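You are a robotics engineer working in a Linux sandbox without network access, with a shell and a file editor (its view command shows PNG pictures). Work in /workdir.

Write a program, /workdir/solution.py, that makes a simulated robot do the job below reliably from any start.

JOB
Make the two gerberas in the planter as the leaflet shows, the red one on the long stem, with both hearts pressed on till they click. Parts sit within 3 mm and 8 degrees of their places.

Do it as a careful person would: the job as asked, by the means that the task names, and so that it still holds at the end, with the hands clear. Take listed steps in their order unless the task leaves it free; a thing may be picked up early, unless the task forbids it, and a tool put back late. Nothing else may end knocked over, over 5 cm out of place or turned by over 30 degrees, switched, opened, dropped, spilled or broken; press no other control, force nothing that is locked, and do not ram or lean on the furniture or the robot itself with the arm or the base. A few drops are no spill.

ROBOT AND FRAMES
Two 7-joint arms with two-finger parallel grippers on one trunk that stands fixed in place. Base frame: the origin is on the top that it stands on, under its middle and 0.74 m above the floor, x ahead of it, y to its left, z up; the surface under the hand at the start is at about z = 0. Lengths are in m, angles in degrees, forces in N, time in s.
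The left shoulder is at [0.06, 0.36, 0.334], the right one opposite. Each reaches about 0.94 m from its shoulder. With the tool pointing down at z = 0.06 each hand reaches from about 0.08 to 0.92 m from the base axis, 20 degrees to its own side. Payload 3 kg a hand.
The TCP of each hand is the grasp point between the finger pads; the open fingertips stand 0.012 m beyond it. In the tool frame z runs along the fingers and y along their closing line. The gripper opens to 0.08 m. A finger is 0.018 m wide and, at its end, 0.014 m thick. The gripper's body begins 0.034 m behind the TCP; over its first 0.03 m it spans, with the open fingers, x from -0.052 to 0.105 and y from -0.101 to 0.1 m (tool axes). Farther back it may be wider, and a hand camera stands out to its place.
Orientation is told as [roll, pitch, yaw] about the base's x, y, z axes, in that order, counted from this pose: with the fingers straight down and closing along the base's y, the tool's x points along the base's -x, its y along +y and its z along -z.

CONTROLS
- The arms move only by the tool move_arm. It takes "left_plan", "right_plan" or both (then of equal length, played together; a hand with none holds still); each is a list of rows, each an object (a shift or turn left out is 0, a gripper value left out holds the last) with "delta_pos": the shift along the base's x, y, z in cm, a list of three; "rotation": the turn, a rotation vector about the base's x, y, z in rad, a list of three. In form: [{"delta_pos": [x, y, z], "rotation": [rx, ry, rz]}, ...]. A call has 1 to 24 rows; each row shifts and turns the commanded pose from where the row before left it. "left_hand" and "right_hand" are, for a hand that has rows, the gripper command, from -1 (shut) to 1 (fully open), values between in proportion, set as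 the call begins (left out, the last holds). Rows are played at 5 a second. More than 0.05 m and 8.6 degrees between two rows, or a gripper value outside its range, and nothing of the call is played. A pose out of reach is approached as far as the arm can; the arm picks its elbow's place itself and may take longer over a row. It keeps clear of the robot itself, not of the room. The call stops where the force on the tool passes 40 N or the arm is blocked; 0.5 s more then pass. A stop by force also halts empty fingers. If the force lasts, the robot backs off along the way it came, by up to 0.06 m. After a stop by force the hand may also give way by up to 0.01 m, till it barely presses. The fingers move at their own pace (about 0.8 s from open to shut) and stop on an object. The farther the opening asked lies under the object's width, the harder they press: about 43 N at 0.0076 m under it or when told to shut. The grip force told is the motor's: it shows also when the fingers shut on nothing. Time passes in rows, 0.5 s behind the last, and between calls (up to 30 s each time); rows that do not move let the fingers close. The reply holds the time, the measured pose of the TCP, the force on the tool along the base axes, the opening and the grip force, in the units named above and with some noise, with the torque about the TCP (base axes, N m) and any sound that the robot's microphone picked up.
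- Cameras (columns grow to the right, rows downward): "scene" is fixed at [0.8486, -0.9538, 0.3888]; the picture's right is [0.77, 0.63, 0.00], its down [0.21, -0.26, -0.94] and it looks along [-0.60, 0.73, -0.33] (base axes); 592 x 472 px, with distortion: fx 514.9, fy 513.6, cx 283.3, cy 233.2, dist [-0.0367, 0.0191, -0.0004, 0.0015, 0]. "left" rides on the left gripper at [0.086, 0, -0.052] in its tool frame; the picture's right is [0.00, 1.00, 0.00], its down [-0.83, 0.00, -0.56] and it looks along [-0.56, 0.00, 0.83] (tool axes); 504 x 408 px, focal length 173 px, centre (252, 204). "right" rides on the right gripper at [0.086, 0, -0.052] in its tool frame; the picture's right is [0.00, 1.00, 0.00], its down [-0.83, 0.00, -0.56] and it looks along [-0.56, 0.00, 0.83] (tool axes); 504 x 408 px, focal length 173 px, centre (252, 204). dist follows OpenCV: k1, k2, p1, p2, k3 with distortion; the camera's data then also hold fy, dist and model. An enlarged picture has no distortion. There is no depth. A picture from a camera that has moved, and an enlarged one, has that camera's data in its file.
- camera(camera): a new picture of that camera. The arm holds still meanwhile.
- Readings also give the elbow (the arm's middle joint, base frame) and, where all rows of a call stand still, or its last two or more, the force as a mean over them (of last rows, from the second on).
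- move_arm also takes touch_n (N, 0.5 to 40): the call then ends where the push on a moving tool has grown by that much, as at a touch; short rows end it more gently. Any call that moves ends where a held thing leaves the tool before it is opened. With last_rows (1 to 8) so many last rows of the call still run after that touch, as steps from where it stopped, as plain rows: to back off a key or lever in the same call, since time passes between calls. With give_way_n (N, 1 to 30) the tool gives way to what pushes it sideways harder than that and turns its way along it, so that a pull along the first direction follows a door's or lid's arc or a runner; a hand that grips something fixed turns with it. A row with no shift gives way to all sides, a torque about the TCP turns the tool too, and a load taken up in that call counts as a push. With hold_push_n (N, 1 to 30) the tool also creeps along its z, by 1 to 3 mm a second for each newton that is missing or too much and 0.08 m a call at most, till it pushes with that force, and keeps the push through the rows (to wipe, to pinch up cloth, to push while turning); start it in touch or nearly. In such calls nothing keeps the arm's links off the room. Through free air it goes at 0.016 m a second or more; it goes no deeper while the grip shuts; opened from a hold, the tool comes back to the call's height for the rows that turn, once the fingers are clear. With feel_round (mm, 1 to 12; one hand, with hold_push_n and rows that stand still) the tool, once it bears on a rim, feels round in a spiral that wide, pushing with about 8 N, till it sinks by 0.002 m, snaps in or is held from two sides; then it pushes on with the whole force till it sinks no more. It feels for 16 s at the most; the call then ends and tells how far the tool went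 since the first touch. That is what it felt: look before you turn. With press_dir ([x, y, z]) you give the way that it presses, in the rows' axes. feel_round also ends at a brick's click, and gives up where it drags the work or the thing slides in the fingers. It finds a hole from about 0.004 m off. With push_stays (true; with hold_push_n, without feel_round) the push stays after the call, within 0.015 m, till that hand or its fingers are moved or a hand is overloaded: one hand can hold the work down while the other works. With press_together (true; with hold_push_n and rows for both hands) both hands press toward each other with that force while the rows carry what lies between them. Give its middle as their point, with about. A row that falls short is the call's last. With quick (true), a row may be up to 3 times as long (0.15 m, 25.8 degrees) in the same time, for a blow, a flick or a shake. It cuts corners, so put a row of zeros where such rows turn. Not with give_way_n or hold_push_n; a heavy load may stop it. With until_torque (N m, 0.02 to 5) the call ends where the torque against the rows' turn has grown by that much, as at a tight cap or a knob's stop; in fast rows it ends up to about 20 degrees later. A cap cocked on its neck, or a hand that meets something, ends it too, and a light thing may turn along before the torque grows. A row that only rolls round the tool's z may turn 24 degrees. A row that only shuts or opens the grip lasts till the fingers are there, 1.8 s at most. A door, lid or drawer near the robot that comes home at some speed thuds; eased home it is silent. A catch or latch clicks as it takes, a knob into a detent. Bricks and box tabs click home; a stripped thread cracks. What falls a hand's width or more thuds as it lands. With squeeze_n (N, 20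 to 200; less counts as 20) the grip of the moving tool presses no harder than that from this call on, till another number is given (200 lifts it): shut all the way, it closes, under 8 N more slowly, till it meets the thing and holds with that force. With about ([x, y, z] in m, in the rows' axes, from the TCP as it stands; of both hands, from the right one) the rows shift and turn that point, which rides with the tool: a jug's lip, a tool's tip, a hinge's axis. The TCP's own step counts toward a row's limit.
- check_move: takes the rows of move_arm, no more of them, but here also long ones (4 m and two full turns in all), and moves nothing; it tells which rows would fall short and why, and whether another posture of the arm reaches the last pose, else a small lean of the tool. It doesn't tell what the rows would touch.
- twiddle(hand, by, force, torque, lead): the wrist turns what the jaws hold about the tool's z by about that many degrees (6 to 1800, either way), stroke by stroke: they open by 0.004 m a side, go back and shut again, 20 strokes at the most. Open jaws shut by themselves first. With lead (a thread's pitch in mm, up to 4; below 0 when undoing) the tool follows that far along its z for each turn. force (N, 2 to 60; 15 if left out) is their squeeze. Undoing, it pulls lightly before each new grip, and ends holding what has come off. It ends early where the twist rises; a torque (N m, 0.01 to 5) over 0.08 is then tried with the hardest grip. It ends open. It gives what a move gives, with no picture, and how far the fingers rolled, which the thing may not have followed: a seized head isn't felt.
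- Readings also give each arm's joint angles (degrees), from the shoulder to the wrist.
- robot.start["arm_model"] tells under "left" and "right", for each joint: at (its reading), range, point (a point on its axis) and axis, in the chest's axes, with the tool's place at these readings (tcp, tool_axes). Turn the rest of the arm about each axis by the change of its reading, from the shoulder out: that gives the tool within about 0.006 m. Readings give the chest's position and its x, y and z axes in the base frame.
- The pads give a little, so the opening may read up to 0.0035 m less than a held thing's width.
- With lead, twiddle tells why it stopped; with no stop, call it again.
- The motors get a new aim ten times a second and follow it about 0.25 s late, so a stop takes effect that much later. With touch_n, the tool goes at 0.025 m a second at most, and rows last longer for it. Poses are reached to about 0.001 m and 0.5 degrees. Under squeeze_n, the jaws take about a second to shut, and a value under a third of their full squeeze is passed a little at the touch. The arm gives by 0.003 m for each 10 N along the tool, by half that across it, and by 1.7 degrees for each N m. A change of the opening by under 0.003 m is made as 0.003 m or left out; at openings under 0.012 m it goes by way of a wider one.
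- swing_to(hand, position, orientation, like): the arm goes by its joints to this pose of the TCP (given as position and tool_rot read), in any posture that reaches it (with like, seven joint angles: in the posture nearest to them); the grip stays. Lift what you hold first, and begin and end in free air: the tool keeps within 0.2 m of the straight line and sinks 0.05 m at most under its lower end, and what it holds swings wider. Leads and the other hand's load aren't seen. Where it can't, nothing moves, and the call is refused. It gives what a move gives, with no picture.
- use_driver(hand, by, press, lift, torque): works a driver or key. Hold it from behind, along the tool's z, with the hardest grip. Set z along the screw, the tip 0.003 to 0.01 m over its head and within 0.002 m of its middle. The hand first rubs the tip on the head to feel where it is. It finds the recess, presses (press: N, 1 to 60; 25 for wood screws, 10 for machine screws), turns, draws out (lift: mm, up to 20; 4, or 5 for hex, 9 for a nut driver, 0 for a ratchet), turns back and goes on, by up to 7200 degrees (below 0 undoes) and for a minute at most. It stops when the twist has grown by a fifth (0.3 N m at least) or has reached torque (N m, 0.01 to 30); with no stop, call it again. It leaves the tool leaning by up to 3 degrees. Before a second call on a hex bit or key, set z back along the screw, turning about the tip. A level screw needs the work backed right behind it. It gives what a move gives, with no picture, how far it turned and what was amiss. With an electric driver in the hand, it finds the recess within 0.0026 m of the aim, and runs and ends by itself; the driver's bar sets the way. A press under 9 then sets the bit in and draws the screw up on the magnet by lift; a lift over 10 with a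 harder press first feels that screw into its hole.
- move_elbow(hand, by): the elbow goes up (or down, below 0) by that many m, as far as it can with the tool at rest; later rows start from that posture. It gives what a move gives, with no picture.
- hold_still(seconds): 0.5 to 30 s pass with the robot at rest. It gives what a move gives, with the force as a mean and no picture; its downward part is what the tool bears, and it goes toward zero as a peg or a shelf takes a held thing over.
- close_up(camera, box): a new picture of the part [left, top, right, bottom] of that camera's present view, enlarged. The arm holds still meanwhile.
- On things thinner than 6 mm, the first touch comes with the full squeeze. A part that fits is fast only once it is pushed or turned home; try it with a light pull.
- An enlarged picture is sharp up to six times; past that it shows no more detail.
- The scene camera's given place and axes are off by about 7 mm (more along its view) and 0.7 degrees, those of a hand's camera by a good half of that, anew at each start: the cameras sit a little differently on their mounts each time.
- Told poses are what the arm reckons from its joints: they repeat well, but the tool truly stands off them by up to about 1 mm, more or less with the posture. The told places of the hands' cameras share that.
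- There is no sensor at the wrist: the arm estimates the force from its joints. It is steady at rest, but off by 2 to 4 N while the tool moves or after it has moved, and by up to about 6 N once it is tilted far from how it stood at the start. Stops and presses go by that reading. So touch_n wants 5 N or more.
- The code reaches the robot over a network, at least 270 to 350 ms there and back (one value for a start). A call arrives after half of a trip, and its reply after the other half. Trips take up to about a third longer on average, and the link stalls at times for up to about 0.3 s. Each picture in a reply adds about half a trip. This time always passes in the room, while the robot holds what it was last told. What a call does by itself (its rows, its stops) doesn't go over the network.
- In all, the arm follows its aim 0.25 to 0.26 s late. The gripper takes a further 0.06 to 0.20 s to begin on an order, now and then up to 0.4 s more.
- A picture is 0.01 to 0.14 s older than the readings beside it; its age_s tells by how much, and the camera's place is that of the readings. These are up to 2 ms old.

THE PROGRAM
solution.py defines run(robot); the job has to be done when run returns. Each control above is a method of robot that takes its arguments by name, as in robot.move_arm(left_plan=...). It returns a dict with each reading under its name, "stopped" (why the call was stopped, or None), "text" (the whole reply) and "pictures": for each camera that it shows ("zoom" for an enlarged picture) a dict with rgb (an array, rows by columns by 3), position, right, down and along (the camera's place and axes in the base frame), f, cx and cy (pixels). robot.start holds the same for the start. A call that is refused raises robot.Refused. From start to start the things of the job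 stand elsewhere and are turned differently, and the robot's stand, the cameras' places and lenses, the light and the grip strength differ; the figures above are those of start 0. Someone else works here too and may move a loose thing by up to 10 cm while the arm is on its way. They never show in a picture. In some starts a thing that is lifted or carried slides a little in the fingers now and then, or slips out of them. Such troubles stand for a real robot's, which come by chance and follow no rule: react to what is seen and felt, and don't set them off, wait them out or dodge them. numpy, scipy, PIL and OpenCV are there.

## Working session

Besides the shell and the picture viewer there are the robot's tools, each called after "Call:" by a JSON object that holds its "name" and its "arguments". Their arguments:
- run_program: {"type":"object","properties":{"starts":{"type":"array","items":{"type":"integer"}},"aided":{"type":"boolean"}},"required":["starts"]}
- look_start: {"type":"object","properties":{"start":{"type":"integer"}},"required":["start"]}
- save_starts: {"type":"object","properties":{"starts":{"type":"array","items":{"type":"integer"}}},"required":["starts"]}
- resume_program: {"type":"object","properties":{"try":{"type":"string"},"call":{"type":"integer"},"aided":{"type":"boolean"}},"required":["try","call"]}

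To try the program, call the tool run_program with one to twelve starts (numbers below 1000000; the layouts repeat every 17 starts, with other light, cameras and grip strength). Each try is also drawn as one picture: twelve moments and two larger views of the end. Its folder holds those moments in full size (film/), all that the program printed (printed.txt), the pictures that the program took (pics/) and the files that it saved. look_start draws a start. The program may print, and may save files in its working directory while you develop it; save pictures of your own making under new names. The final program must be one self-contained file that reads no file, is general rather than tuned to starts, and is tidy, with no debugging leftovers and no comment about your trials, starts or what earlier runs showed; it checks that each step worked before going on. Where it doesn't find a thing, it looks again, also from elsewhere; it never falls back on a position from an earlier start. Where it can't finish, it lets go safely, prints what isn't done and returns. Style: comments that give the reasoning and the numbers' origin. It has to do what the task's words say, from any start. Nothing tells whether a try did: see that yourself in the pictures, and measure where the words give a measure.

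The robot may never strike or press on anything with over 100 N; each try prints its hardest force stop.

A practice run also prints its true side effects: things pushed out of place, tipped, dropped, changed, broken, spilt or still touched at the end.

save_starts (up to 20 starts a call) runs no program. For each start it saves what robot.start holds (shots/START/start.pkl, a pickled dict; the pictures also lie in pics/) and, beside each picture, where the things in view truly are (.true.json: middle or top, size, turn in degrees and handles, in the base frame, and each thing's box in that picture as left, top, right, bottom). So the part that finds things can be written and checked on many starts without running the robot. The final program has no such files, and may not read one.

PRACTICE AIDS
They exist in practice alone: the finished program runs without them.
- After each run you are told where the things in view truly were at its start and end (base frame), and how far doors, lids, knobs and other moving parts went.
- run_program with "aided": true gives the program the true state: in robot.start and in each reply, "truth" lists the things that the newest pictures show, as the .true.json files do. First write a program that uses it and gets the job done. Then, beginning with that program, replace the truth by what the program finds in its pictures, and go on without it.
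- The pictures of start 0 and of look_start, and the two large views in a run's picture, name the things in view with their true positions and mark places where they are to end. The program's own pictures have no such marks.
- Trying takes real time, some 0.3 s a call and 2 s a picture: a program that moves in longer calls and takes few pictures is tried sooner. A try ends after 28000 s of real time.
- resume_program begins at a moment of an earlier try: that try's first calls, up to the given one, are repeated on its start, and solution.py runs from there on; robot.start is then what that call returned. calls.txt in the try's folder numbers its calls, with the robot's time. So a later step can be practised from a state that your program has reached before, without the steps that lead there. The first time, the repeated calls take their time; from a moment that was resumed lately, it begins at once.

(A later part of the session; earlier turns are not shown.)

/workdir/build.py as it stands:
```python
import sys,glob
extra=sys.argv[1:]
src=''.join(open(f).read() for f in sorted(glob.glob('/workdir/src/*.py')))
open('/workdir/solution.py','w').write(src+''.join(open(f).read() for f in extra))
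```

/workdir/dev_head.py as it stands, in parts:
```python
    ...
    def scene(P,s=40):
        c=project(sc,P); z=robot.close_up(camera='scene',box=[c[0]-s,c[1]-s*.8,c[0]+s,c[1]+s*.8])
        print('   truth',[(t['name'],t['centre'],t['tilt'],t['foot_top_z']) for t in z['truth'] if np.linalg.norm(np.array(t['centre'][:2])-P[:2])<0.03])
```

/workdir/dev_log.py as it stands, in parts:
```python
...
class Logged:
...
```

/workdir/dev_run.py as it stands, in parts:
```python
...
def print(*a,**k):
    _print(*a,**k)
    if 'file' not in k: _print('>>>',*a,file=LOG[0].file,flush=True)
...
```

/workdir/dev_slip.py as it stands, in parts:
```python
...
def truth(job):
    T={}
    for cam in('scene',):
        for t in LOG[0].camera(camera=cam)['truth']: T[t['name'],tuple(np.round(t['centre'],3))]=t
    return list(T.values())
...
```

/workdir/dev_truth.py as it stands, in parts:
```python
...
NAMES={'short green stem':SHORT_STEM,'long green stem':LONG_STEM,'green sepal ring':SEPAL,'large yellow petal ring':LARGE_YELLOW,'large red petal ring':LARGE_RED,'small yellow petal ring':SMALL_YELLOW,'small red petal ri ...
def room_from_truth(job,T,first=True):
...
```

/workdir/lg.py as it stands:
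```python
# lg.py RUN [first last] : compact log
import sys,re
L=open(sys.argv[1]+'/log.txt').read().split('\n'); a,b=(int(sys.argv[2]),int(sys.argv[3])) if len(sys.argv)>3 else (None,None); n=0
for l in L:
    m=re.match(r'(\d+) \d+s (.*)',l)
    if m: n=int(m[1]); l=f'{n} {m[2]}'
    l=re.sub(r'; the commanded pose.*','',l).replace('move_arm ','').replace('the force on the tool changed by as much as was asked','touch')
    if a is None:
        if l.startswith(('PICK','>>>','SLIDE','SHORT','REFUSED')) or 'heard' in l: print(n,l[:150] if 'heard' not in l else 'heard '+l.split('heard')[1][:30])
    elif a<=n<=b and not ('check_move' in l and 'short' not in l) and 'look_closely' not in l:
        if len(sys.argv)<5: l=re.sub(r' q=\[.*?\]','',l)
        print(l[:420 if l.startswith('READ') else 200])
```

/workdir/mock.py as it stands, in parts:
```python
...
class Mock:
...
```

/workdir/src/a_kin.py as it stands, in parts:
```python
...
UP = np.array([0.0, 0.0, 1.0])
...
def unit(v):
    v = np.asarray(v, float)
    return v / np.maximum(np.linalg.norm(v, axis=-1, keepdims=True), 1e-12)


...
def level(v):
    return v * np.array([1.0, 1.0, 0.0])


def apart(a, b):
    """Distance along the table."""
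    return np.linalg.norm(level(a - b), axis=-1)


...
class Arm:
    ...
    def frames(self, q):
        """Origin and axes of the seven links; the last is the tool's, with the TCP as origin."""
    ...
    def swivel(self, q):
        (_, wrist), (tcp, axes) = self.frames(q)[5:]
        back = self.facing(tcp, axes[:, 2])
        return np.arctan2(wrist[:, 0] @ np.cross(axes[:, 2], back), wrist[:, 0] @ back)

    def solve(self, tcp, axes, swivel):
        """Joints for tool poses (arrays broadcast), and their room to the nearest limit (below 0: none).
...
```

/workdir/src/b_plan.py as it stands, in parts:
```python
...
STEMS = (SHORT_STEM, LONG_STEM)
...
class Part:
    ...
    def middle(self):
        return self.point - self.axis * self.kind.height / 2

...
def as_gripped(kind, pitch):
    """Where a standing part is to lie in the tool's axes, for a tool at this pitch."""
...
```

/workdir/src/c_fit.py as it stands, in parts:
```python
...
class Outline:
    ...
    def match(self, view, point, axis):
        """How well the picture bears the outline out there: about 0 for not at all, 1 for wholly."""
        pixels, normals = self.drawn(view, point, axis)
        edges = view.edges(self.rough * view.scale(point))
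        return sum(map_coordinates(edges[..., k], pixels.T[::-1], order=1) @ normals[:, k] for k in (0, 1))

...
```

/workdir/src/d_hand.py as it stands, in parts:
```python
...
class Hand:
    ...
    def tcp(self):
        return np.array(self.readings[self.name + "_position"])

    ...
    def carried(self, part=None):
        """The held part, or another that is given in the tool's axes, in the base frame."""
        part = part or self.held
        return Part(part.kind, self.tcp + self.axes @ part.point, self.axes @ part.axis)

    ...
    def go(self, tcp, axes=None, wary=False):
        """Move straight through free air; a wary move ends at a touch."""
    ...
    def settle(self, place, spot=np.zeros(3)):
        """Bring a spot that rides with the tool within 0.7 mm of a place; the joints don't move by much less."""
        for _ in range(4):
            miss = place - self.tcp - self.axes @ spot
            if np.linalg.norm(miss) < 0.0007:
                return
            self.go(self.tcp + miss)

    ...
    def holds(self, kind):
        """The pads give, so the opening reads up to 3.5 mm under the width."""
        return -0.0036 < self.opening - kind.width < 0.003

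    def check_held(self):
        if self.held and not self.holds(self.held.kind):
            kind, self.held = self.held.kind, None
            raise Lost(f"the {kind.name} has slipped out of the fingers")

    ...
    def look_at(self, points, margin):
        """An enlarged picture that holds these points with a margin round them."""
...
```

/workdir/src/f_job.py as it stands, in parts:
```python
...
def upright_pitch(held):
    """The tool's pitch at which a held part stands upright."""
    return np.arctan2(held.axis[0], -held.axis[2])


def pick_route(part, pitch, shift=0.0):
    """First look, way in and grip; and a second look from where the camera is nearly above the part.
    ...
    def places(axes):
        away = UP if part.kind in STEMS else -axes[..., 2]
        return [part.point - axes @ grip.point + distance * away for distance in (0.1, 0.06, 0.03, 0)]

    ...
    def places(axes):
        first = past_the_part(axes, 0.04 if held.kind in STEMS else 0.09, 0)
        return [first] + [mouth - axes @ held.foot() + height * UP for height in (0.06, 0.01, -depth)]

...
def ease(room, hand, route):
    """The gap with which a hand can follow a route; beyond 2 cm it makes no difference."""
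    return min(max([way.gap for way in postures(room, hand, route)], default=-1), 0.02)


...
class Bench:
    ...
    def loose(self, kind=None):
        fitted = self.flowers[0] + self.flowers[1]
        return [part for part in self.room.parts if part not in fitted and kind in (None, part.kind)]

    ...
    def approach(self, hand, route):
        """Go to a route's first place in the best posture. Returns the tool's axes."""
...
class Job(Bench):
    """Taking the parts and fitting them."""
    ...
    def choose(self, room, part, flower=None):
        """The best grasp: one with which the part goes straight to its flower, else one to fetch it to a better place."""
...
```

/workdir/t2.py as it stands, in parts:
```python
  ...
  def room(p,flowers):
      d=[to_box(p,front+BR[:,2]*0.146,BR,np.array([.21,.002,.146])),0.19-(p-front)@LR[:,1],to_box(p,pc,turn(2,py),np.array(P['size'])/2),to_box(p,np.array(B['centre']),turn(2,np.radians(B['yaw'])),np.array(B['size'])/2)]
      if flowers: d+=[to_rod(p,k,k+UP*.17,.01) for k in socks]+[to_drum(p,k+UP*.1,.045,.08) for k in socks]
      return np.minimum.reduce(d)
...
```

View /workdir/g0.png

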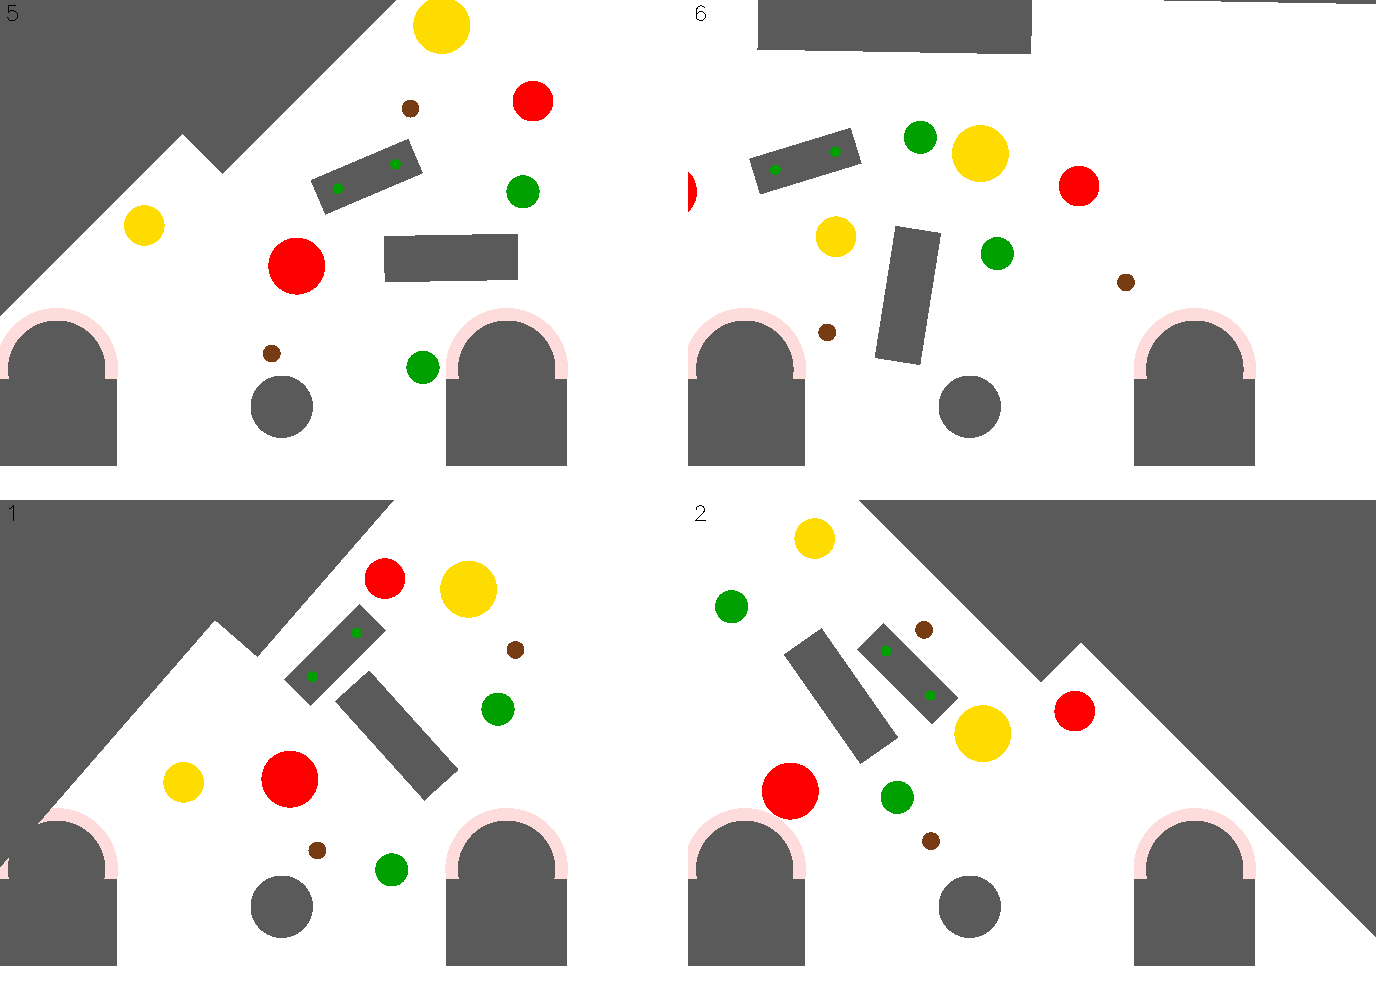

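```bash
cd /workdir; cat > q3.py <<'E'
from mock import *
for s,xy in((5,(.085,.016)),(6,(.12,.227)),(1,(.09,-.057))):
    m=Mock(s); job=Job(m); T=truth(s); room_from_truth(job,T); room=job.room
    p=min(job.loose(),key=lambda p:apart(p.point,np.array([*xy,0])))
    print(s,p.kind.name,p.point)
    for name,cut in(('all',0),('from .06',1),('grip only',3)):
        print(name)
        for sh in(0,.021,-.021):
            def e(h,pi):
                r=pick_route(p,pi,sh); r=r._replace(places=lambda a,f=r.places:f(a)[cut:]); v=ease(room,h,r); return round(float(v)*1000) if v>0 else '.'
            print('   %6s'%sh,*[' '.join('%2s'%e(h,pi) for pi in(-.35,-.26,-.18,0,.25,.37,.5,.6,.68,.77,.85,.92))+'  |' for h in job.hands])
E
python3 q3.py
```

```text
5 heart [0.085 0.016 0.014]
all
        0  .  .  .  .  .  .  .  .  .  .  .  .  |  .  .  .  .  .  .  .  .  .  .  .  .  |
    0.021  .  .  .  .  .  .  .  .  .  .  .  .  |  .  .  .  .  .  .  .  .  .  3  6  4  |
   -0.021  .  .  .  .  .  .  5  6  5  3  3  4  |  .  .  .  .  .  .  5  6  5  2  2  4  |
from .06
        0  .  .  .  .  .  .  .  .  .  .  .  .  |  .  .  .  .  .  .  .  .  .  .  .  .  |
    0.021  .  .  .  .  .  .  .  .  .  .  .  .  |  .  .  .  .  .  .  .  .  .  3  6  4  |
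   -0.021  .  .  .  .  .  .  5  6  5  3  3  4  |  .  .  .  .  .  .  5  6  5  3  3  4  |
grip only
        0  .  .  .  .  .  .  .  .  .  .  .  .  |  .  .  .  .  .  .  .  .  .  .  .  .  |
    0.021  .  .  .  .  .  .  .  .  .  .  .  .  |  .  .  .  .  .  .  .  .  .  3  6  4  |
   -0.021  .  .  .  .  .  .  5  6  5  3  3  4  |  .  .  .  .  .  .  5  6  5  3  3  4  |
6 heart [0.119 0.228 0.014]
all
        0  .  .  .  .  .  .  .  .  .  .  .  .  |  .  .  .  .  .  .  .  .  .  .  .  .  |
    0.021  .  .  .  .  .  .  .  .  .  .  .  .  |  2  5  .  .  .  .  .  .  .  .  .  .  |
   -0.021  .  .  .  .  .  .  .  .  .  .  .  .  |  .  .  .  4  7  3  .  .  .  .  .  .  |
from .06
        0  .  .  .  .  .  .  .  .  .  .  .  .  |  .  .  .  .  .  .  .  .  .  .  .  .  |
    0.021  .  .  .  .  .  .  .  .  .  .  .  .  |  2  5  .  .  .  .  .  .  .  .  .  .  |
   -0.021  .  .  .  .  .  .  .  .  .  .  .  .  |  .  .  .  4  7  3  .  .  .  .  .  .  |
grip only
        0  .  .  .  .  .  .  .  .  .  .  .  .  |  .  .  .  .  .  .  .  .  .  .  .  .  |
    0.021  .  .  .  .  .  .  .  .  .  .  .  .  |  2  5  .  .  .  .  .  .  .  .  .  .  |
   -0.021  .  .  .  .  .  .  .  .  .  .  .  .  |  .  .  .  4  7  3  .  .  .  .  .  .  |
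1 heart [ 0.09  -0.057  0.014]
all
        0 10  8  5  .  4  9 13 16 12 10  9  4  | 10  .  .  .  .  4 13 16 12 10  9  4  |
    0.021  7  5  5  . 11 18 20 20 20 14  9  4  |  .  .  .  .  9  . 20 20 20 14  9  4  |
   -0.021 20 20 15  .  4  8  9  3  4  .  4  4  | 12 10  3  .  .  .  .  3  4  .  .  4  |
from .06
        0 10  8  5  .  4  9 13 16 12 10  9  4  | 10  8  5  .  4  9 13 16 12 10  9  4  |
    0.021  7  5  5  . 11 18 20 20 20 14  9  4  |  .  .  .  .  9 18 20 20 20 14  9  4  |
   -0.021 20 20 15  .  4  8  9  6  4  .  4  4  | 19 15  7  .  .  .  .  3  4  .  4  4  |
grip only
        0 10  8  5  .  4  9 13 16 12 10  9  4  | 10  8  5  .  4  9 13 16 12 10  9  4  |
    0.021  7  5  5  . 11 18 20 20 20 14  9  4  |  3  .  5  . 11 18 20 20 20 14  9  4  |
   -0.021 20 20 15  .  4  8  9 13 14  7  4  4  | 20 20 15  .  .  .  .  3  4  .  4  4  |
```

```bash
cd /workdir; cat > dev_slide.py <<'E'

def note(*a): print(*a,file=LOG[0].file,flush=True)
LOG=[]
def run(robot):
    L=Logged(robot); LOG.append(L); job=Job(L); data=[]
    room_from_truth(job,robot.start['truth'])
    room_from_truth(job,L.camera(camera='scene')['truth'])
    n=0
    def state(hand,kind,tag):
        part=hand.carried()
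        v=hand.look_at([part.point,part.point-0.06*part.axis],0.03) if kind in STEMS else hand.look_at(part.point,min(kind.radius+.006,.035))
        tt=[t for t in L.truth if NAMES.get(t['name']) is kind and np.linalg.norm(t['centre']-hand.tcp)<.11]
        if not tt: return None
        t=tt[0]; d=((t['centre']-hand.tcp)@hand.axes-hand.held.middle())*1000
        data.append(dict(pic=L.pics,kind=kind.name,tcp=hand.tcp,axes=hand.axes,eye=v.eye,vaxes=v.axes,f=v.f,middle=v.middle,held=(hand.held.point,hand.held.axis),truth=t,n=n,tag=tag,hand=hand.name))
        if abs(d).max()>1.6 or t['tilt']>1: print('slide',n,tag,'#%d'%L.pics,kind.name,'p%.2f'%upright_pitch(hand.held),d.round(1),t['tilt'],t['foot_top_z'],hand.opening)
        return t
    for rnd in range(4):
        for part in sorted(job.loose(),key=lambda p:p.kind in STEMS):
            kind=part.kind
            try:
                g=job.choose(job.room,part)
                if g.worth<0.012 or g.shift: continue
                hand=g.hand; pitch=g.pitch
                if rnd==2 and ease(job.room,hand,pick_route(part,.5))>.015: pitch=.5
                route=pick_route(part,pitch); hand.shunned=[]
                hand.grip(route.scene['opening']); axes=job.approach(hand,route)
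                for t in L.camera(camera=hand.name)['truth']:
                    if NAMES.get(t['name']) is kind and apart(np.array(t['centre']),part.point)<.01: part.point[:2]=t['centre'][:2]
                first,_,near,grip=route.places(axes)
                hand.go(near,axes); hand.go(grip); hand.grip(0); at=hand.tcp
                if not hand.holds(kind): print('missed',kind.name); hand.grip(.06); hand.go(first); job.room.parts.remove(part); room_from_truth(job,L.camera(camera='scene')['truth'],False); continue
                hand.held=as_gripped(kind,pitch); job.room.parts.remove(part); n+=1; note('PICK',kind.name)
                hand.go(first); hand.check_held(); state(hand,kind,'up')
                up=hand.tcp; to=level(job.room.planter[0]-up); hand.go(up+0.07*unit(to)+.04*UP); hand.check_held(); hand.go(up); hand.check_held(); hand.hold=None
                hand.go(at+(0.06 if kind in STEMS else .03)*UP); hand.check_held()
                t=state(hand,kind,'down')
                off=np.array(t['centre'])-hand.carried().middle() if t else np.zeros(3)
                if kind in STEMS and t and t['tilt']>2: print('stem tilted; left on the table')
                if kind in STEMS: hand.settle(at+0.04*UP-off*(np.linalg.norm(off)>.002))
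                hand.go(at+0.0005*UP-off*(np.linalg.norm(off)>.002),wary=True); hand.grip(route.scene['opening']); hand.held=None; job.room.parts.append(part); hand.go(first)
            except Trouble as e:
                print(n,kind.name,'call',L.n,str(e)[:70],hand.tcp.round(3),hand.opening)
                hand.held=None; hand.grip(.06)
                try: hand.go(level(hand.tcp)+max(hand.tcp[2],.25)*UP)
                except Trouble: pass
                for t in L.camera(camera=hand.name)['truth']:
                    if NAMES.get(t['name']) is kind: print('   ',{k:v for k,v in t.items() if k in('centre','yaw','tilt','foot_top_z')})
                room_from_truth(job,L.truth,False)
            pickle.dump(data,open('slide.pkl','wb'))
    print(n,'picks')
E
python3 build.py dev_truth.py dev_log.py dev_slide.py; python3 -c "import solution"
```

```text
(no output)
```

Call:
{"name": "run_program", "arguments": {"starts": [67], "aided": true}}

```text
start 67: the program ran to its end; ended at 1029 s after 725 calls; force stops 0; side effects: pressed on partition with the arm or base; picture: runs/022_start67/film.png
truly, at the start (base frame, m): stick planter middle [0.281, 0.282, 0.026], turned 141.0 degrees; long green stem middle [0.398, 0.118, 0.083], turned -45.0 degrees; green sepal ring middle [0.166, 0.209, 0.006], turned 74.0 degrees; large red petal ring middle [0.379, 0.356, 0.006], turned 54.0 degrees; small red petal ring middle [0.201, -0.199, 0.006], turned -91.0 degrees; short green stem middle [0.327, 0.047, 0.066], turned -45.0 degrees; green sepal ring middle [0.06, 0.149, 0.006], turned -134.0 degrees; large yellow petal ring middle [0.17, 0.037, 0.006], turned 44.0 degrees; small yellow petal ring middle [0.54, 0.311, 0.006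], turned 87.0 degrees; brown flower heart middle [0.447, 0.251, 0.007], turned -11.0 degrees; brown flower heart middle [0.091, -0.064, 0.007], turned 136.0 degrees; leaflet middle [0.59, 0.002, 0.133], turned -141.0 degrees; stem block middle [0.362, 0.083, 0.015], turned -135.0 degrees
truly, at the end (base frame, m): stick planter middle [0.281, 0.282, 0.026], turned 141.0 degrees; long green stem middle [0.397, 0.118, 0.083], turned -44.0 degrees; green sepal ring middle [0.163, 0.211, 0.006], turned 76.0 degrees; large red petal ring middle [0.376, 0.358, 0.006], turned 61.0 degrees; small red petal ring middle [0.199, -0.197, 0.006], turned -101.0 degrees; short green stem middle [0.327, 0.047, 0.066], turned -45.0 degrees; green sepal ring middle [0.022, 0.106, 0.006], turned -140.0 degrees; large yellow petal ring middle [0.167, 0.039, 0.006], turned 47.0 degrees; small yellow petal ring middle [0.539, 0.311, 0.006], turned 87.0 degrees; brown flower heart middle [0.443, 0.253, 0.007], turned -25.0 degrees; brown flower heart middle [0.09, -0.062, 0.007], turned 140.0 degrees; stem block middle [0.362, 0.082, 0.015], turned -135.0 degrees; leaflet middle [0.59, 0.002, 0.133], turned -141.0 degrees
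4 sepal ring call 79 the right hand did not get there: stopped in row 3 (right hand): the h [0.085 0.15  0.115] 0.0
    {'centre': [0.165, 0.21, 0.006], 'yaw': 75.0, 'tilt': 0, 'foot_top_z': [0.0, 0.011]}
    {'centre': [0.094, 0.157, 0.006], 'yaw': -139.0, 'tilt': 0, 'foot_top_z': [0.0, 0.011]}
slide 11 down #34 sepal ring p0.00 [-4.7 88.1 29.3] 0 [0.0, 0.011] 0.018
17 heart call 321 the left hand did not get there: stopped in row 2 (left hand): the for [ 0.093 -0.061  0.019] 0.0264
    {'centre': [0.444, 0.252, 0.007], 'yaw': -25.0, 'tilt': 0, 'foot_top_z': [0.0, 0.015]}
    {'centre': [0.091, -0.061, 0.007], 'yaw': 139.0, 'tilt': 0, 'foot_top_z': [0.0, 0.015]}
slide 19 up #58 short stem p0.00 [-0.7 -0.1 12.9] 0 [0.087, 0.218] 0.0052
slide 19 down #59 short stem p0.00 [ 0.3  0.6 13.1] 0 [0.047, 0.178] 0.0052
28 short stem call 541 the right hand did not get there: stopped in row 1 (right hand): the a [0.327 0.047 0.212] 0.0203
    {'centre': [0.328, 0.047, 0.066], 'yaw': -46.0, 'tilt': 0, 'foot_top_z': [0.0, 0.131]}
slide 29 down #91 sepal ring p0.00 [-0.2  0.2  1.6] 0 [0.03, 0.041] 0.0174
31 small red ring call 599 the left hand did not get there: stopped in row 3 (left hand): the hel [ 0.201 -0.198  0.047] 0.0
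    {'centre': [0.199, -0.197, 0.006], 'yaw': -101.0, 'tilt': 0, 'foot_top_z': [0.0, 0.011]}
slide 34 up #105 heart p0.00 [-1.7  0.1 -0.7] 0 [0.1, 0.115] 0.0267
38 picks
```

```bash
cd /workdir; python3 lg.py runs/022_start67 | grep -v PICK; python3 lg.py runs/022_start67 528 546 q;  python3 lg.py runs/022_start67 316 323 q; grep -n "stopped" runs/022_start67/log.txt | cut -c1-100,180-330 | head -20
```

```text
528 right go t=750.0 [0.3976,0.1168,0.2493] [-0.3,28.6,25.0] F[-0.4,-0.1,0.2] w=0.0052 q=[37,28,16,92,6,87,27]  
529 right go t=751.2 [0.3979,0.1173,0.208] [-0.2,28.6,25.0] F[-0.9,0.1,0.6] w=0.0052 q=[38,30,16,94,5,82,26]  
530 close_up right look_at<state #86  
531 right go<settle t=752.7 [0.397,0.1169,0.188] [-0.3,28.6,24.9] F[-1.8,0.1,0.5] w=0.0052 q=[38,32,16,95,5,80,26]  
532 right go t=755.1 [0.3973,0.1174,0.148] [-0.3,28.6,24.9] F[-0.4,0.2,1.9] w=0.0052 q=[38,35,15,96,4,76,26]  
533 right grip t=756.3 [0.3973,0.1174,0.148] [-0.3,28.6,24.9] F[-0.5,0.2,1.8] w=0.0203 q=[38,35,15,96,4,76,26]  
534 right go t=757.9 [0.3973,0.1167,0.2479] [-0.2,28.3,24.9] F[-0.8,0.0,0.4] w=0.0203 q=[37,28,16,92,5,87,27]  
535 right grip t=759.4 [0.3972,0.1169,0.2475] [-0.2,28.4,25.0] F[-0.4,0.4,0.8] w=0.0203 q=[37,28,16,92,5,87,27]  
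536 swing_to right swing<follow<travel t=760.7 [0.3972,0.1167,0.3076] [-0.2,28.3,25.0] F[-1.2,0.2,-0.9] w=0.0203 q=[40,24,13,87,7,94,27] dq=0.5  
537 swing_to right swing<follow<travel t=764.2 [0.3916,0.1057,0.233] [-1.6,-1.2,130.5] F[0.1,1.1,0.0] w=0.0203 q=[62,10,-8,122,3,46,-78] dq=0.2  
538 swing_to right swing<follow<travel t=767.7 [0.3265,0.0471,0.2129] [-0.1,28.8,-119.9] F[-0.3,2.2,0.7] w=0.0203 q=[85,-5,-28,157,1,-1,-185] dq=2.5  
540 camera right  #87  
541 right go t=774.8 [0.3267,0.0468,0.212] [1.0,28.9,-119.1] F[-0.9,1.1,2.1] w=0.0203 q=[135,-35,-88,148,-86,25,-124] stopped in row 1 (right hand): the arm was blocked (forearm on something outside)
542 right grip t=776.1 [0.3267,0.0468,0.212] [1.0,28.9,-119.1] F[-0.9,1.1,2.1] w=0.0603 q=[135,-35,-88,148,-86,25,-124]  {'hardest press of base, trunk or arm so far': '158 N', 'stops so far': 1}
543 right go t=777.4 [0.3264,0.0466,0.2504] [1.0,28.9,-119.1] F[-0.2,1.4,0.8] w=0.0603 q=[128,-38,-78,148,-77,30,-131]  {'hardest press of base, trunk or arm so far': '158 N', 'stops so far': 1}
544 camera right  #88  
545 right grip t=779.4 [0.3266,0.0466,0.2501] [1.0,28.9,-119.1] F[-0.3,1.5,0.9] w=0.0333 q=[128,-38,-78,148,-77,30,-131]  {'hardest press of base, trunk or arm so far': '158 N', 'stops so far': 1}
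546 swing_to right swing<follow<travel t=782.1 [0.3131,0.1347,0.3125] [-22.2,17.3,156.0] F[-0.9,1.4,1.8] w=0.0333 q=[105,-7,-40,134,-39,33,-66] dq=1.5  {'hardest press of base, trunk or arm so far': '
316 close_up left look_at<state #51  
317 left go t=453.5 [0.1673,0.0068,0.1447] [0.0,28.6,5.1] F[0.6,0.7,0.7] w=0.0264 q=[-35,34,90,156,-14,39,76]  
318 left go t=454.9 [0.1395,-0.058,0.105] [0.1,28.5,5.0] F[-0.2,0.7,2.1] w=0.0264 q=[-6,35,70,147,-12,32,80]  
319 left go t=456.3 [0.0921,-0.0614,0.0477] [0.0,28.5,5.0] F[-1.6,2.8,4.2] w=0.0264 q=[11,40,56,148,-17,20,85]  
320 close_up left look_at<state #52  
321 left go t=459.1 [0.0927,-0.0608,0.0191] [0.0,28.6,5.0] F[-0.9,0.4,3.7] w=0.0264 q=[17,43,50,146,-19,17,84] stopped in row 2 (left hand): touch
322 left grip t=460.5 [0.0927,-0.0608,0.019] [0.0,28.6,5.0] F[-0.8,0.1,2.7] w=0.0603 q=[17,43,50,146,-19,17,84]  
323 left go t=462.9 [0.0928,-0.0606,0.2497] [0.0,28.4,5.1] F[-1.7,0.5,0.9] w=0.0603 q=[-32,37,108,148,-8,48,91]  
83:79 110s move_arm right go t=117.5 [0.0849,0.1503,0.1154] [0.0,14.3,5.0] F[-0.3,0.8,-0.5] w=0.0 q=tool; the commanded pose is now the measured one {'heard': 'thud', 'stopped in row 3 (right hand)': 'the held thing left the tool; the commanded pose i
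338:321 465s move_arm left go t=459.1 [0.0927,-0.0608,0.0191] [0.0,28.6,5.0] F[-0.9,0.4,3.7] w=0.026l changed by as much as was asked; the commanded pose now lies on the row's line, as far along as the tool got {'stopped in row 2 (left hand)': "the fo
569:541 769s move_arm right go t=774.8 [0.3267,0.0468,0.212] [1.0,28.9,-119.1] F[-0.9,1.1,2.1] w=0.0blocked (forearm on something outside); the commanded pose is now the measured one {'the right forearm leant on something, up to 162 N': '', 'hardest p
630:599 857s move_arm left go t=861.6 [0.2011,-0.1985,0.0471] [-0.5,-0.1,-30.0] F[-1.3,0.3,0.5] w=0. tool; the commanded pose is now the measured one {'hardest press of base, trunk or arm so far': '158 N', 'stops so far': 1, 'stopped in row 3 (left ha
```

View /workdir/runs/022_start67/film.png

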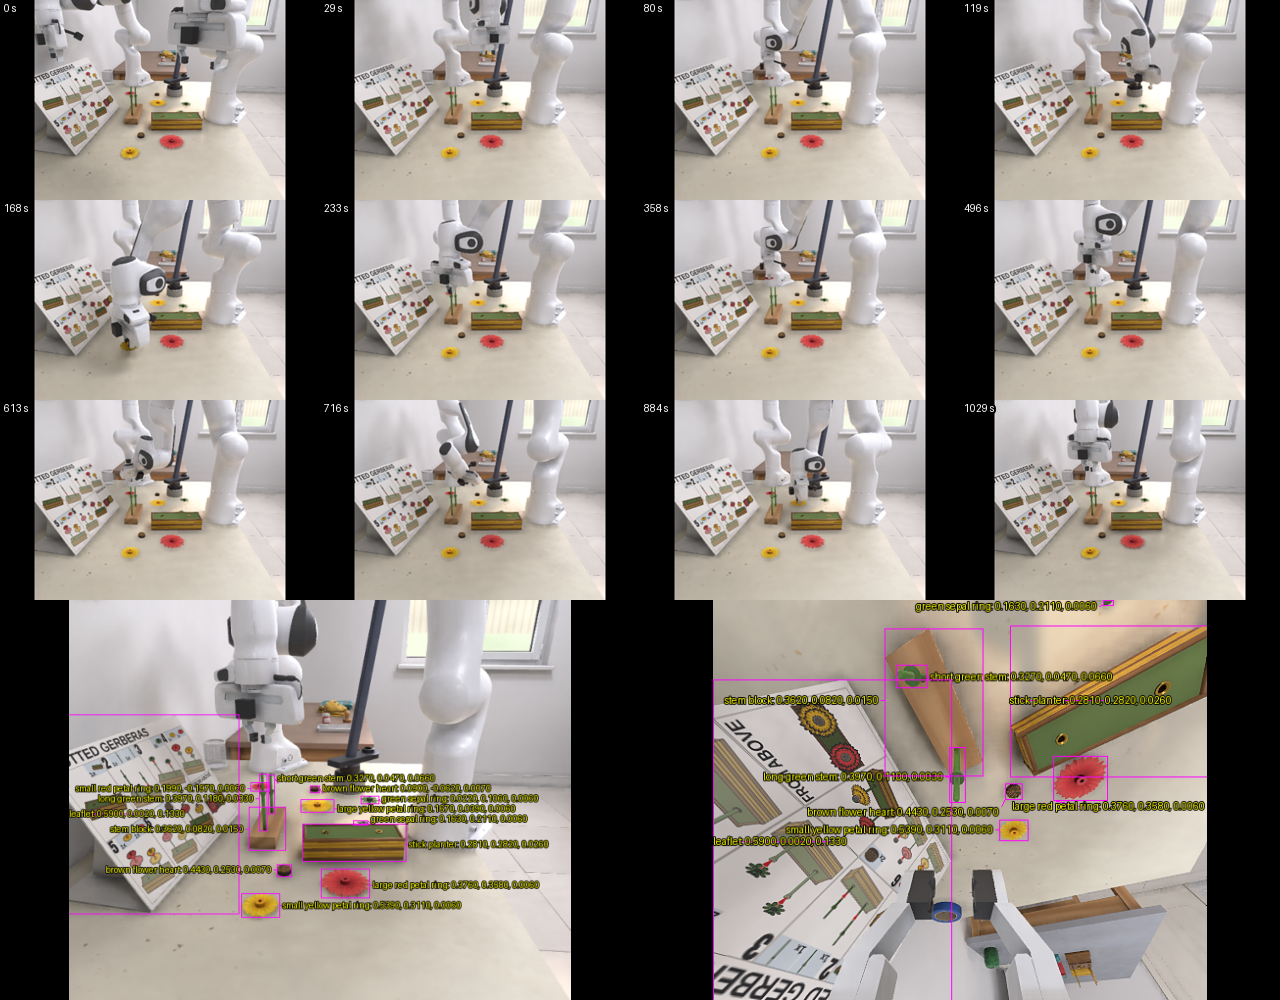

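```bash
cd /workdir; grep -E "^(539|541) " runs/022_start67/log.txt; cat > q4.py <<'E'
from mock import *
import re,glob
m=Mock(16); job=Job(m); L,R=job.hands
print(m.start['arm_model']['right']['range'],m.start['arm_model']['left']['range'])
q=np.radians([85,-5,-28,157,1,-1,-185])*R.arm.sign
p,a=R.arm.frames(q)[6]; sw=R.arm.swivel(q); print('swivel',np.degrees(sw))
for d in(0,.03,.07,.1):
    qq,f=R.arm.solve(p-d*UP,a,sw); print(d,np.degrees(qq*R.arm.sign).round(),np.degrees(f).round(1))
# how far the elbow wanders in rows, in all logs
rows=[]
for f in sorted(glob.glob('runs/*/log.txt')):
    last={}
    for l in open(f):
        mm=re.match(r'(\d+) \d+s (\w+) (left|right) (\S*).* q=\[(.*?)\]',l)
        if not mm: continue
        h=L if mm[3]=='left' else R; q=np.radians([float(x) for x in mm[5].split(',')])*h.arm.sign
        if mm[2]=='move_arm' and mm[3] in last:
            q0=last[mm[3]]; s0,s1=h.arm.swivel(q0),h.arm.swivel(q); p,a=h.arm.frames(q)[6]; qp,fr=h.arm.solve(p,a,s0)
            e=np.linalg.norm(h.arm.frames(qp)[3][0]-h.arm.frames(q)[3][0]); free=np.minimum(q0-h.arm.low,h.arm.high-q0)
            if np.linalg.norm(p-h.arm.frames(q0)[6][0])>.005 or e>.02: rows.append((e,f[5:16],mm[1],mm[4][:22],np.degrees([s0,s1]).round(),np.degrees(q0*h.arm.sign).round().astype(int).tolist(),np.degrees(q*h.arm.sign).round().astype(int).tolist(),round(np.degrees(fr)),round(np.linalg.norm(p-h.arm.frames(q0)[6][0]),2)))
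        last[mm[3]]=q
rows.sort(key=lambda r:-r[0]); print(len(rows),np.percentile([r[0] for r in rows],[50,90,99]))
for r in rows[:45]: print('%.3f'%r[0],*r[1:])
E
python3 q4.py
```

```text
539 764s check_move right can_go<approach  
541 769s move_arm right go t=774.8 [0.3267,0.0468,0.212] [1.0,28.9,-119.1] F[-0.9,1.1,2.1] w=0.0203 q=[135,-35,-88,148,-86,25,-124] stopped in row 1 (right hand): the arm was blocked (forearm on something outside); the commanded pose is now the measured one {'the right forearm leant on something, up to 162 N': '', 'hardest press of base, trunk or arm so far': '158 N', 'stops so far': 1, 'stopped in row 1 (right hand)': 'the arm was blocked (forearm on something outside); the commanded pose is now the measured one'}
[[-164.0, 164.0], [-99.0, 99.0], [-164.0, 164.0], [6.0, 174.0], [-164.0, 164.0], [-33.0, 179.0], [-209.0, 119.0]] [[-164.0, 164.0], [-99.0, 99.0], [-164.0, 164.0], [6.0, 174.0], [-164.0, 164.0], [-33.0, 179.0], [-209.0, 119.0]]
swivel 2.468182910352896
0 [  85.   -5.  -28.  157.    1.   -1. -185.] 17.0
0.03 [  -9.    3.   66.  157.    1.   -7. -185.] 16.9
0.07 [  40.    9.   17.  156.    0.  -14. -185.] 17.7
0.1 [  46.   15.   11.  155.    0.  -19. -185.] 14.2
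1823 [0.00185942 0.01768454 0.0988507 ]
0.343 022_start67 386 go [-98. -95.] [44, 45, 25, 114, -120, 4, -92] [45, 26, 21, 128, -112, -4, -95] -34 0.1
0.330 022_start67 385 grip [-98. -98.] [44, 45, 25, 114, -120, 4, -92] [44, 45, 25, 114, -120, 4, -92] -26 0.0
0.323 022_start67 387 grip [-95. -95.] [45, 26, 21, 128, -112, -4, -95] [45, 26, 21, 128, -112, -4, -95] -30 0.0
0.311 022_start67 384 go [-94. -98.] [47, 40, 22, 117, -114, 0, -96] [44, 45, 25, 114, -120, 4, -92] -22 0.03
0.309 022_start67 382 go [-96. -94.] [45, 26, 21, 128, -113, -4, -95] [47, 40, 22, 117, -114, 0, -96] -25 0.08
0.209 022_start67 618 go [-40.  12.] [90, 19, -7, 159, 52, 3, 7] [113, -9, -46, 167, -18, 21, 59] 11 0.1
0.194 022_start67 541 go [  2. -60.] [85, -5, -28, 157, 1, -1, -185] [135, -35, -88, 148, -86, 25, -124] 17 0.01
0.191 018_start52 134 go<measure<pick [15. 45.] [56, 21, 33, 131, -21, 33, -125] [26, 50, 63, 133, -70, 46, -90] 36 0.09
0.148 022_start67 269 go [-30.  11.] [84, 19, -3, 160, 40, 1, 16] [107, -8, -40, 166, -16, 21, 57] 10 0.1
0.141 022_start67 439 go [ -0. -22.] [-6, 20, 63, 145, -3, 50, 37] [-21, -12, 74, 151, 26, 62, 7] 22 0.08
0.138 022_start67 440 go [-22.   1.] [-21, -12, 74, 151, 26, 62, 7] [-7, 21, 64, 144, -4, 51, 38] 31 0.08
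0.133 020_start56 259 trace<swing<follow [49. 32.] [66, 21, 20, 133, -58, 13, 69] [52, 27, 33, 130, -44, 19, 34] 48 0.02
0.132 018_start52 217 go<pick<pick [-63. -52.] [116, 23, -51, 165, -50, 13, -24] [122, -10, -52, 165, -52, 46, -24] 11 0.1
0.117 022_start67 211 go [-46. -37.] [28, 43, 58, 137, -68, 38, -170] [18, 41, 67, 130, -56, 47, -187] 30 0.11
0.115 016_start51 391 go<pick<take [22. -1.] [24, 17, 20, 161, -29, 20, 13] [18, -5, 35, 160, 2, 38, -8] 15 0.11
0.113 018_start51 399 go<pick<pick [22. -0.] [24, 17, 20, 160, -29, 20, 13] [19, -4, 34, 160, 1, 38, -8] 15 0.1
0.106 016_start51 291 go<pick<take [-34. -16.] [72, 15, 2, 161, 38, 17, 12] [72, -5, -5, 162, 16, 35, 27] 14 0.1
0.105 016_start51 365 go<place<fit [-0. 19.] [77, 30, 0, 88, 0, 62, -79] [42, 45, 44, 89, -34, 61, -60] 64 0.08
0.099 017_start51 78 trace<swing<follow [ 1. 18.] [52, 22, 4, 107, -2, 51, -23] [42, 44, 46, 87, -34, 64, -45] 65 0.26
0.098 019_start52 53 trace<swing<follow [ 1. 19.] [48, 41, 1, 90, -1, 48, -36] [42, 61, 44, 70, -43, 65, -136] 48 0.27
0.098 019_start52 627 trace<swing<follow [-1. 16.] [35, -8, 4, 57, 1, 132, -1] [136, -22, -59, 83, -20, 108, 7] 74 0.22
0.096 018_start52 142 go<pick<pick [45. 40.] [30, 57, 56, 122, -73, 47, -95] [21, 49, 70, 126, -62, 53, -100] 31 0.1
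0.094 016_start51 119 go<place<fit [35. 31.] [15, 65, 78, 98, -66, 76, -193] [27, 67, 75, 86, -65, 78, -193] -57 0.06
0.094 018_start51 293 go<lay_down<advance [42. 27.] [57, 17, 10, 156, 42, 22, -158] [56, 1, 5, 157, 28, 37, -148] 17 0.09
0.093 019_start52 469 trace<swing<follow [-1. 15.] [35, -8, 4, 57, 1, 132, -1] [135, -21, -59, 83, -19, 108, 7] 74 0.22
0.090 022_start67 543 go [-60. -53.] [135, -35, -88, 148, -86, 25, -124] [128, -38, -78, 148, -77, 30, -131] -57 0.04
0.087 018_start52 84 go<measure<place [-0. 16.] [73, 19, 1, 113, 0, 48, -36] [42, 34, 40, 101, -26, 54, -17] 72 0.06
0.087 022_start67 612 go [-1. 19.] [72, -7, 0, 167, 1, 20, 46] [89, -29, -37, 174, -30, 34, 57] -1 0.08
0.084 018_start51 163 go<place<advance [36. 31.] [14, 68, 81, 98, -69, 79, -192] [26, 69, 78, 86, -68, 80, -192] -57 0.07
0.083 016_start51 41 trace<swing<follow [ 1. 16.] [63, 28, 3, 98, -2, 54, -41] [45, 41, 40, 88, -29, 61, 62] 65 0.13
0.083 022_start67 690 go [41. 30.] [21, 27, 43, 157, 27, 30, 28] [13, 10, 46, 153, 28, 51, 26] 23 0.1
0.080 020_start56 147 go<place<advance [ 0. 15.] [72, 48, 1, 68, -1, 65, 38] [47, 44, 37, 85, -28, 61, 55] 61 0.06
0.079 019_start52 325 go [13. -0.] [54, 20, 35, 130, -19, 35, -126] [47, 0, 43, 124, 0, 56, -140] 51 0.17
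0.078 018_start51 82 trace<swing<follow [ 1. 15.] [52, 22, 4, 107, -2, 51, -23] [45, 40, 38, 89, -27, 61, 57] 65 0.23
0.075 022_start67 203 go [-39. -31.] [37, 44, 43, 126, -59, 33, -184] [25, 32, 59, 131, -45, 40, -193] 25 0.1
0.074 022_start67 209 go [-37. -46.] [34, 40, 47, 128, -55, 35, -187] [28, 43, 58, 137, -68, 38, -170] 31 0.09
0.073 022_start67 263 go [ 0. 17.] [70, -6, 1, 167, 0, 20, 46] [85, -27, -31, 174, -26, 33, 54] -1 0.08
0.072 018_start51 161 go<measure<place [30. 36.] [26, 66, 83, 83, -65, 86, -193] [14, 68, 81, 98, -69, 79, -192] 11 0.1
0.070 020_start64 256 go<measure<pick [ 2. 21.] [83, 20, 2, 128, -2, 32, -154] [56, 26, 28, 136, -30, 24, -130] 37 0.08
0.069 022_start67 515 go [39. 30.] [22, 27, 42, 156, 26, 30, 29] [14, 10, 45, 152, 28, 51, 26] 23 0.1
0.069 020_start53 178 push<lower<place [44. 37.] [96, -59, -71, 168, -65, 63, -16] [93, -31, -70, 170, -56, 36, -23] 5 0.05
0.067 016_start51 303 go<place<fit [-0. 12.] [69, 55, 7, 53, 1, 85, 29] [47, 51, 41, 74, -23, 78, 42] 55 0.05
0.067 019_start52 166 go<rise [16.  4.] [54, 22, 35, 130, -23, 33, -124] [48, 6, 42, 128, -6, 48, -136] 47 0.12
0.067 020_start53 175 go<place<advance [50. 47.] [117, -76, -76, 161, -73, 81, -1] [99, -68, -72, 167, -68, 73, -14] 8 0.06
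0.067 022_start67 507 go [38. 29.] [21, 27, 43, 156, 25, 30, 30] [12, 11, 47, 152, 27, 51, 27] 23 0.1
```

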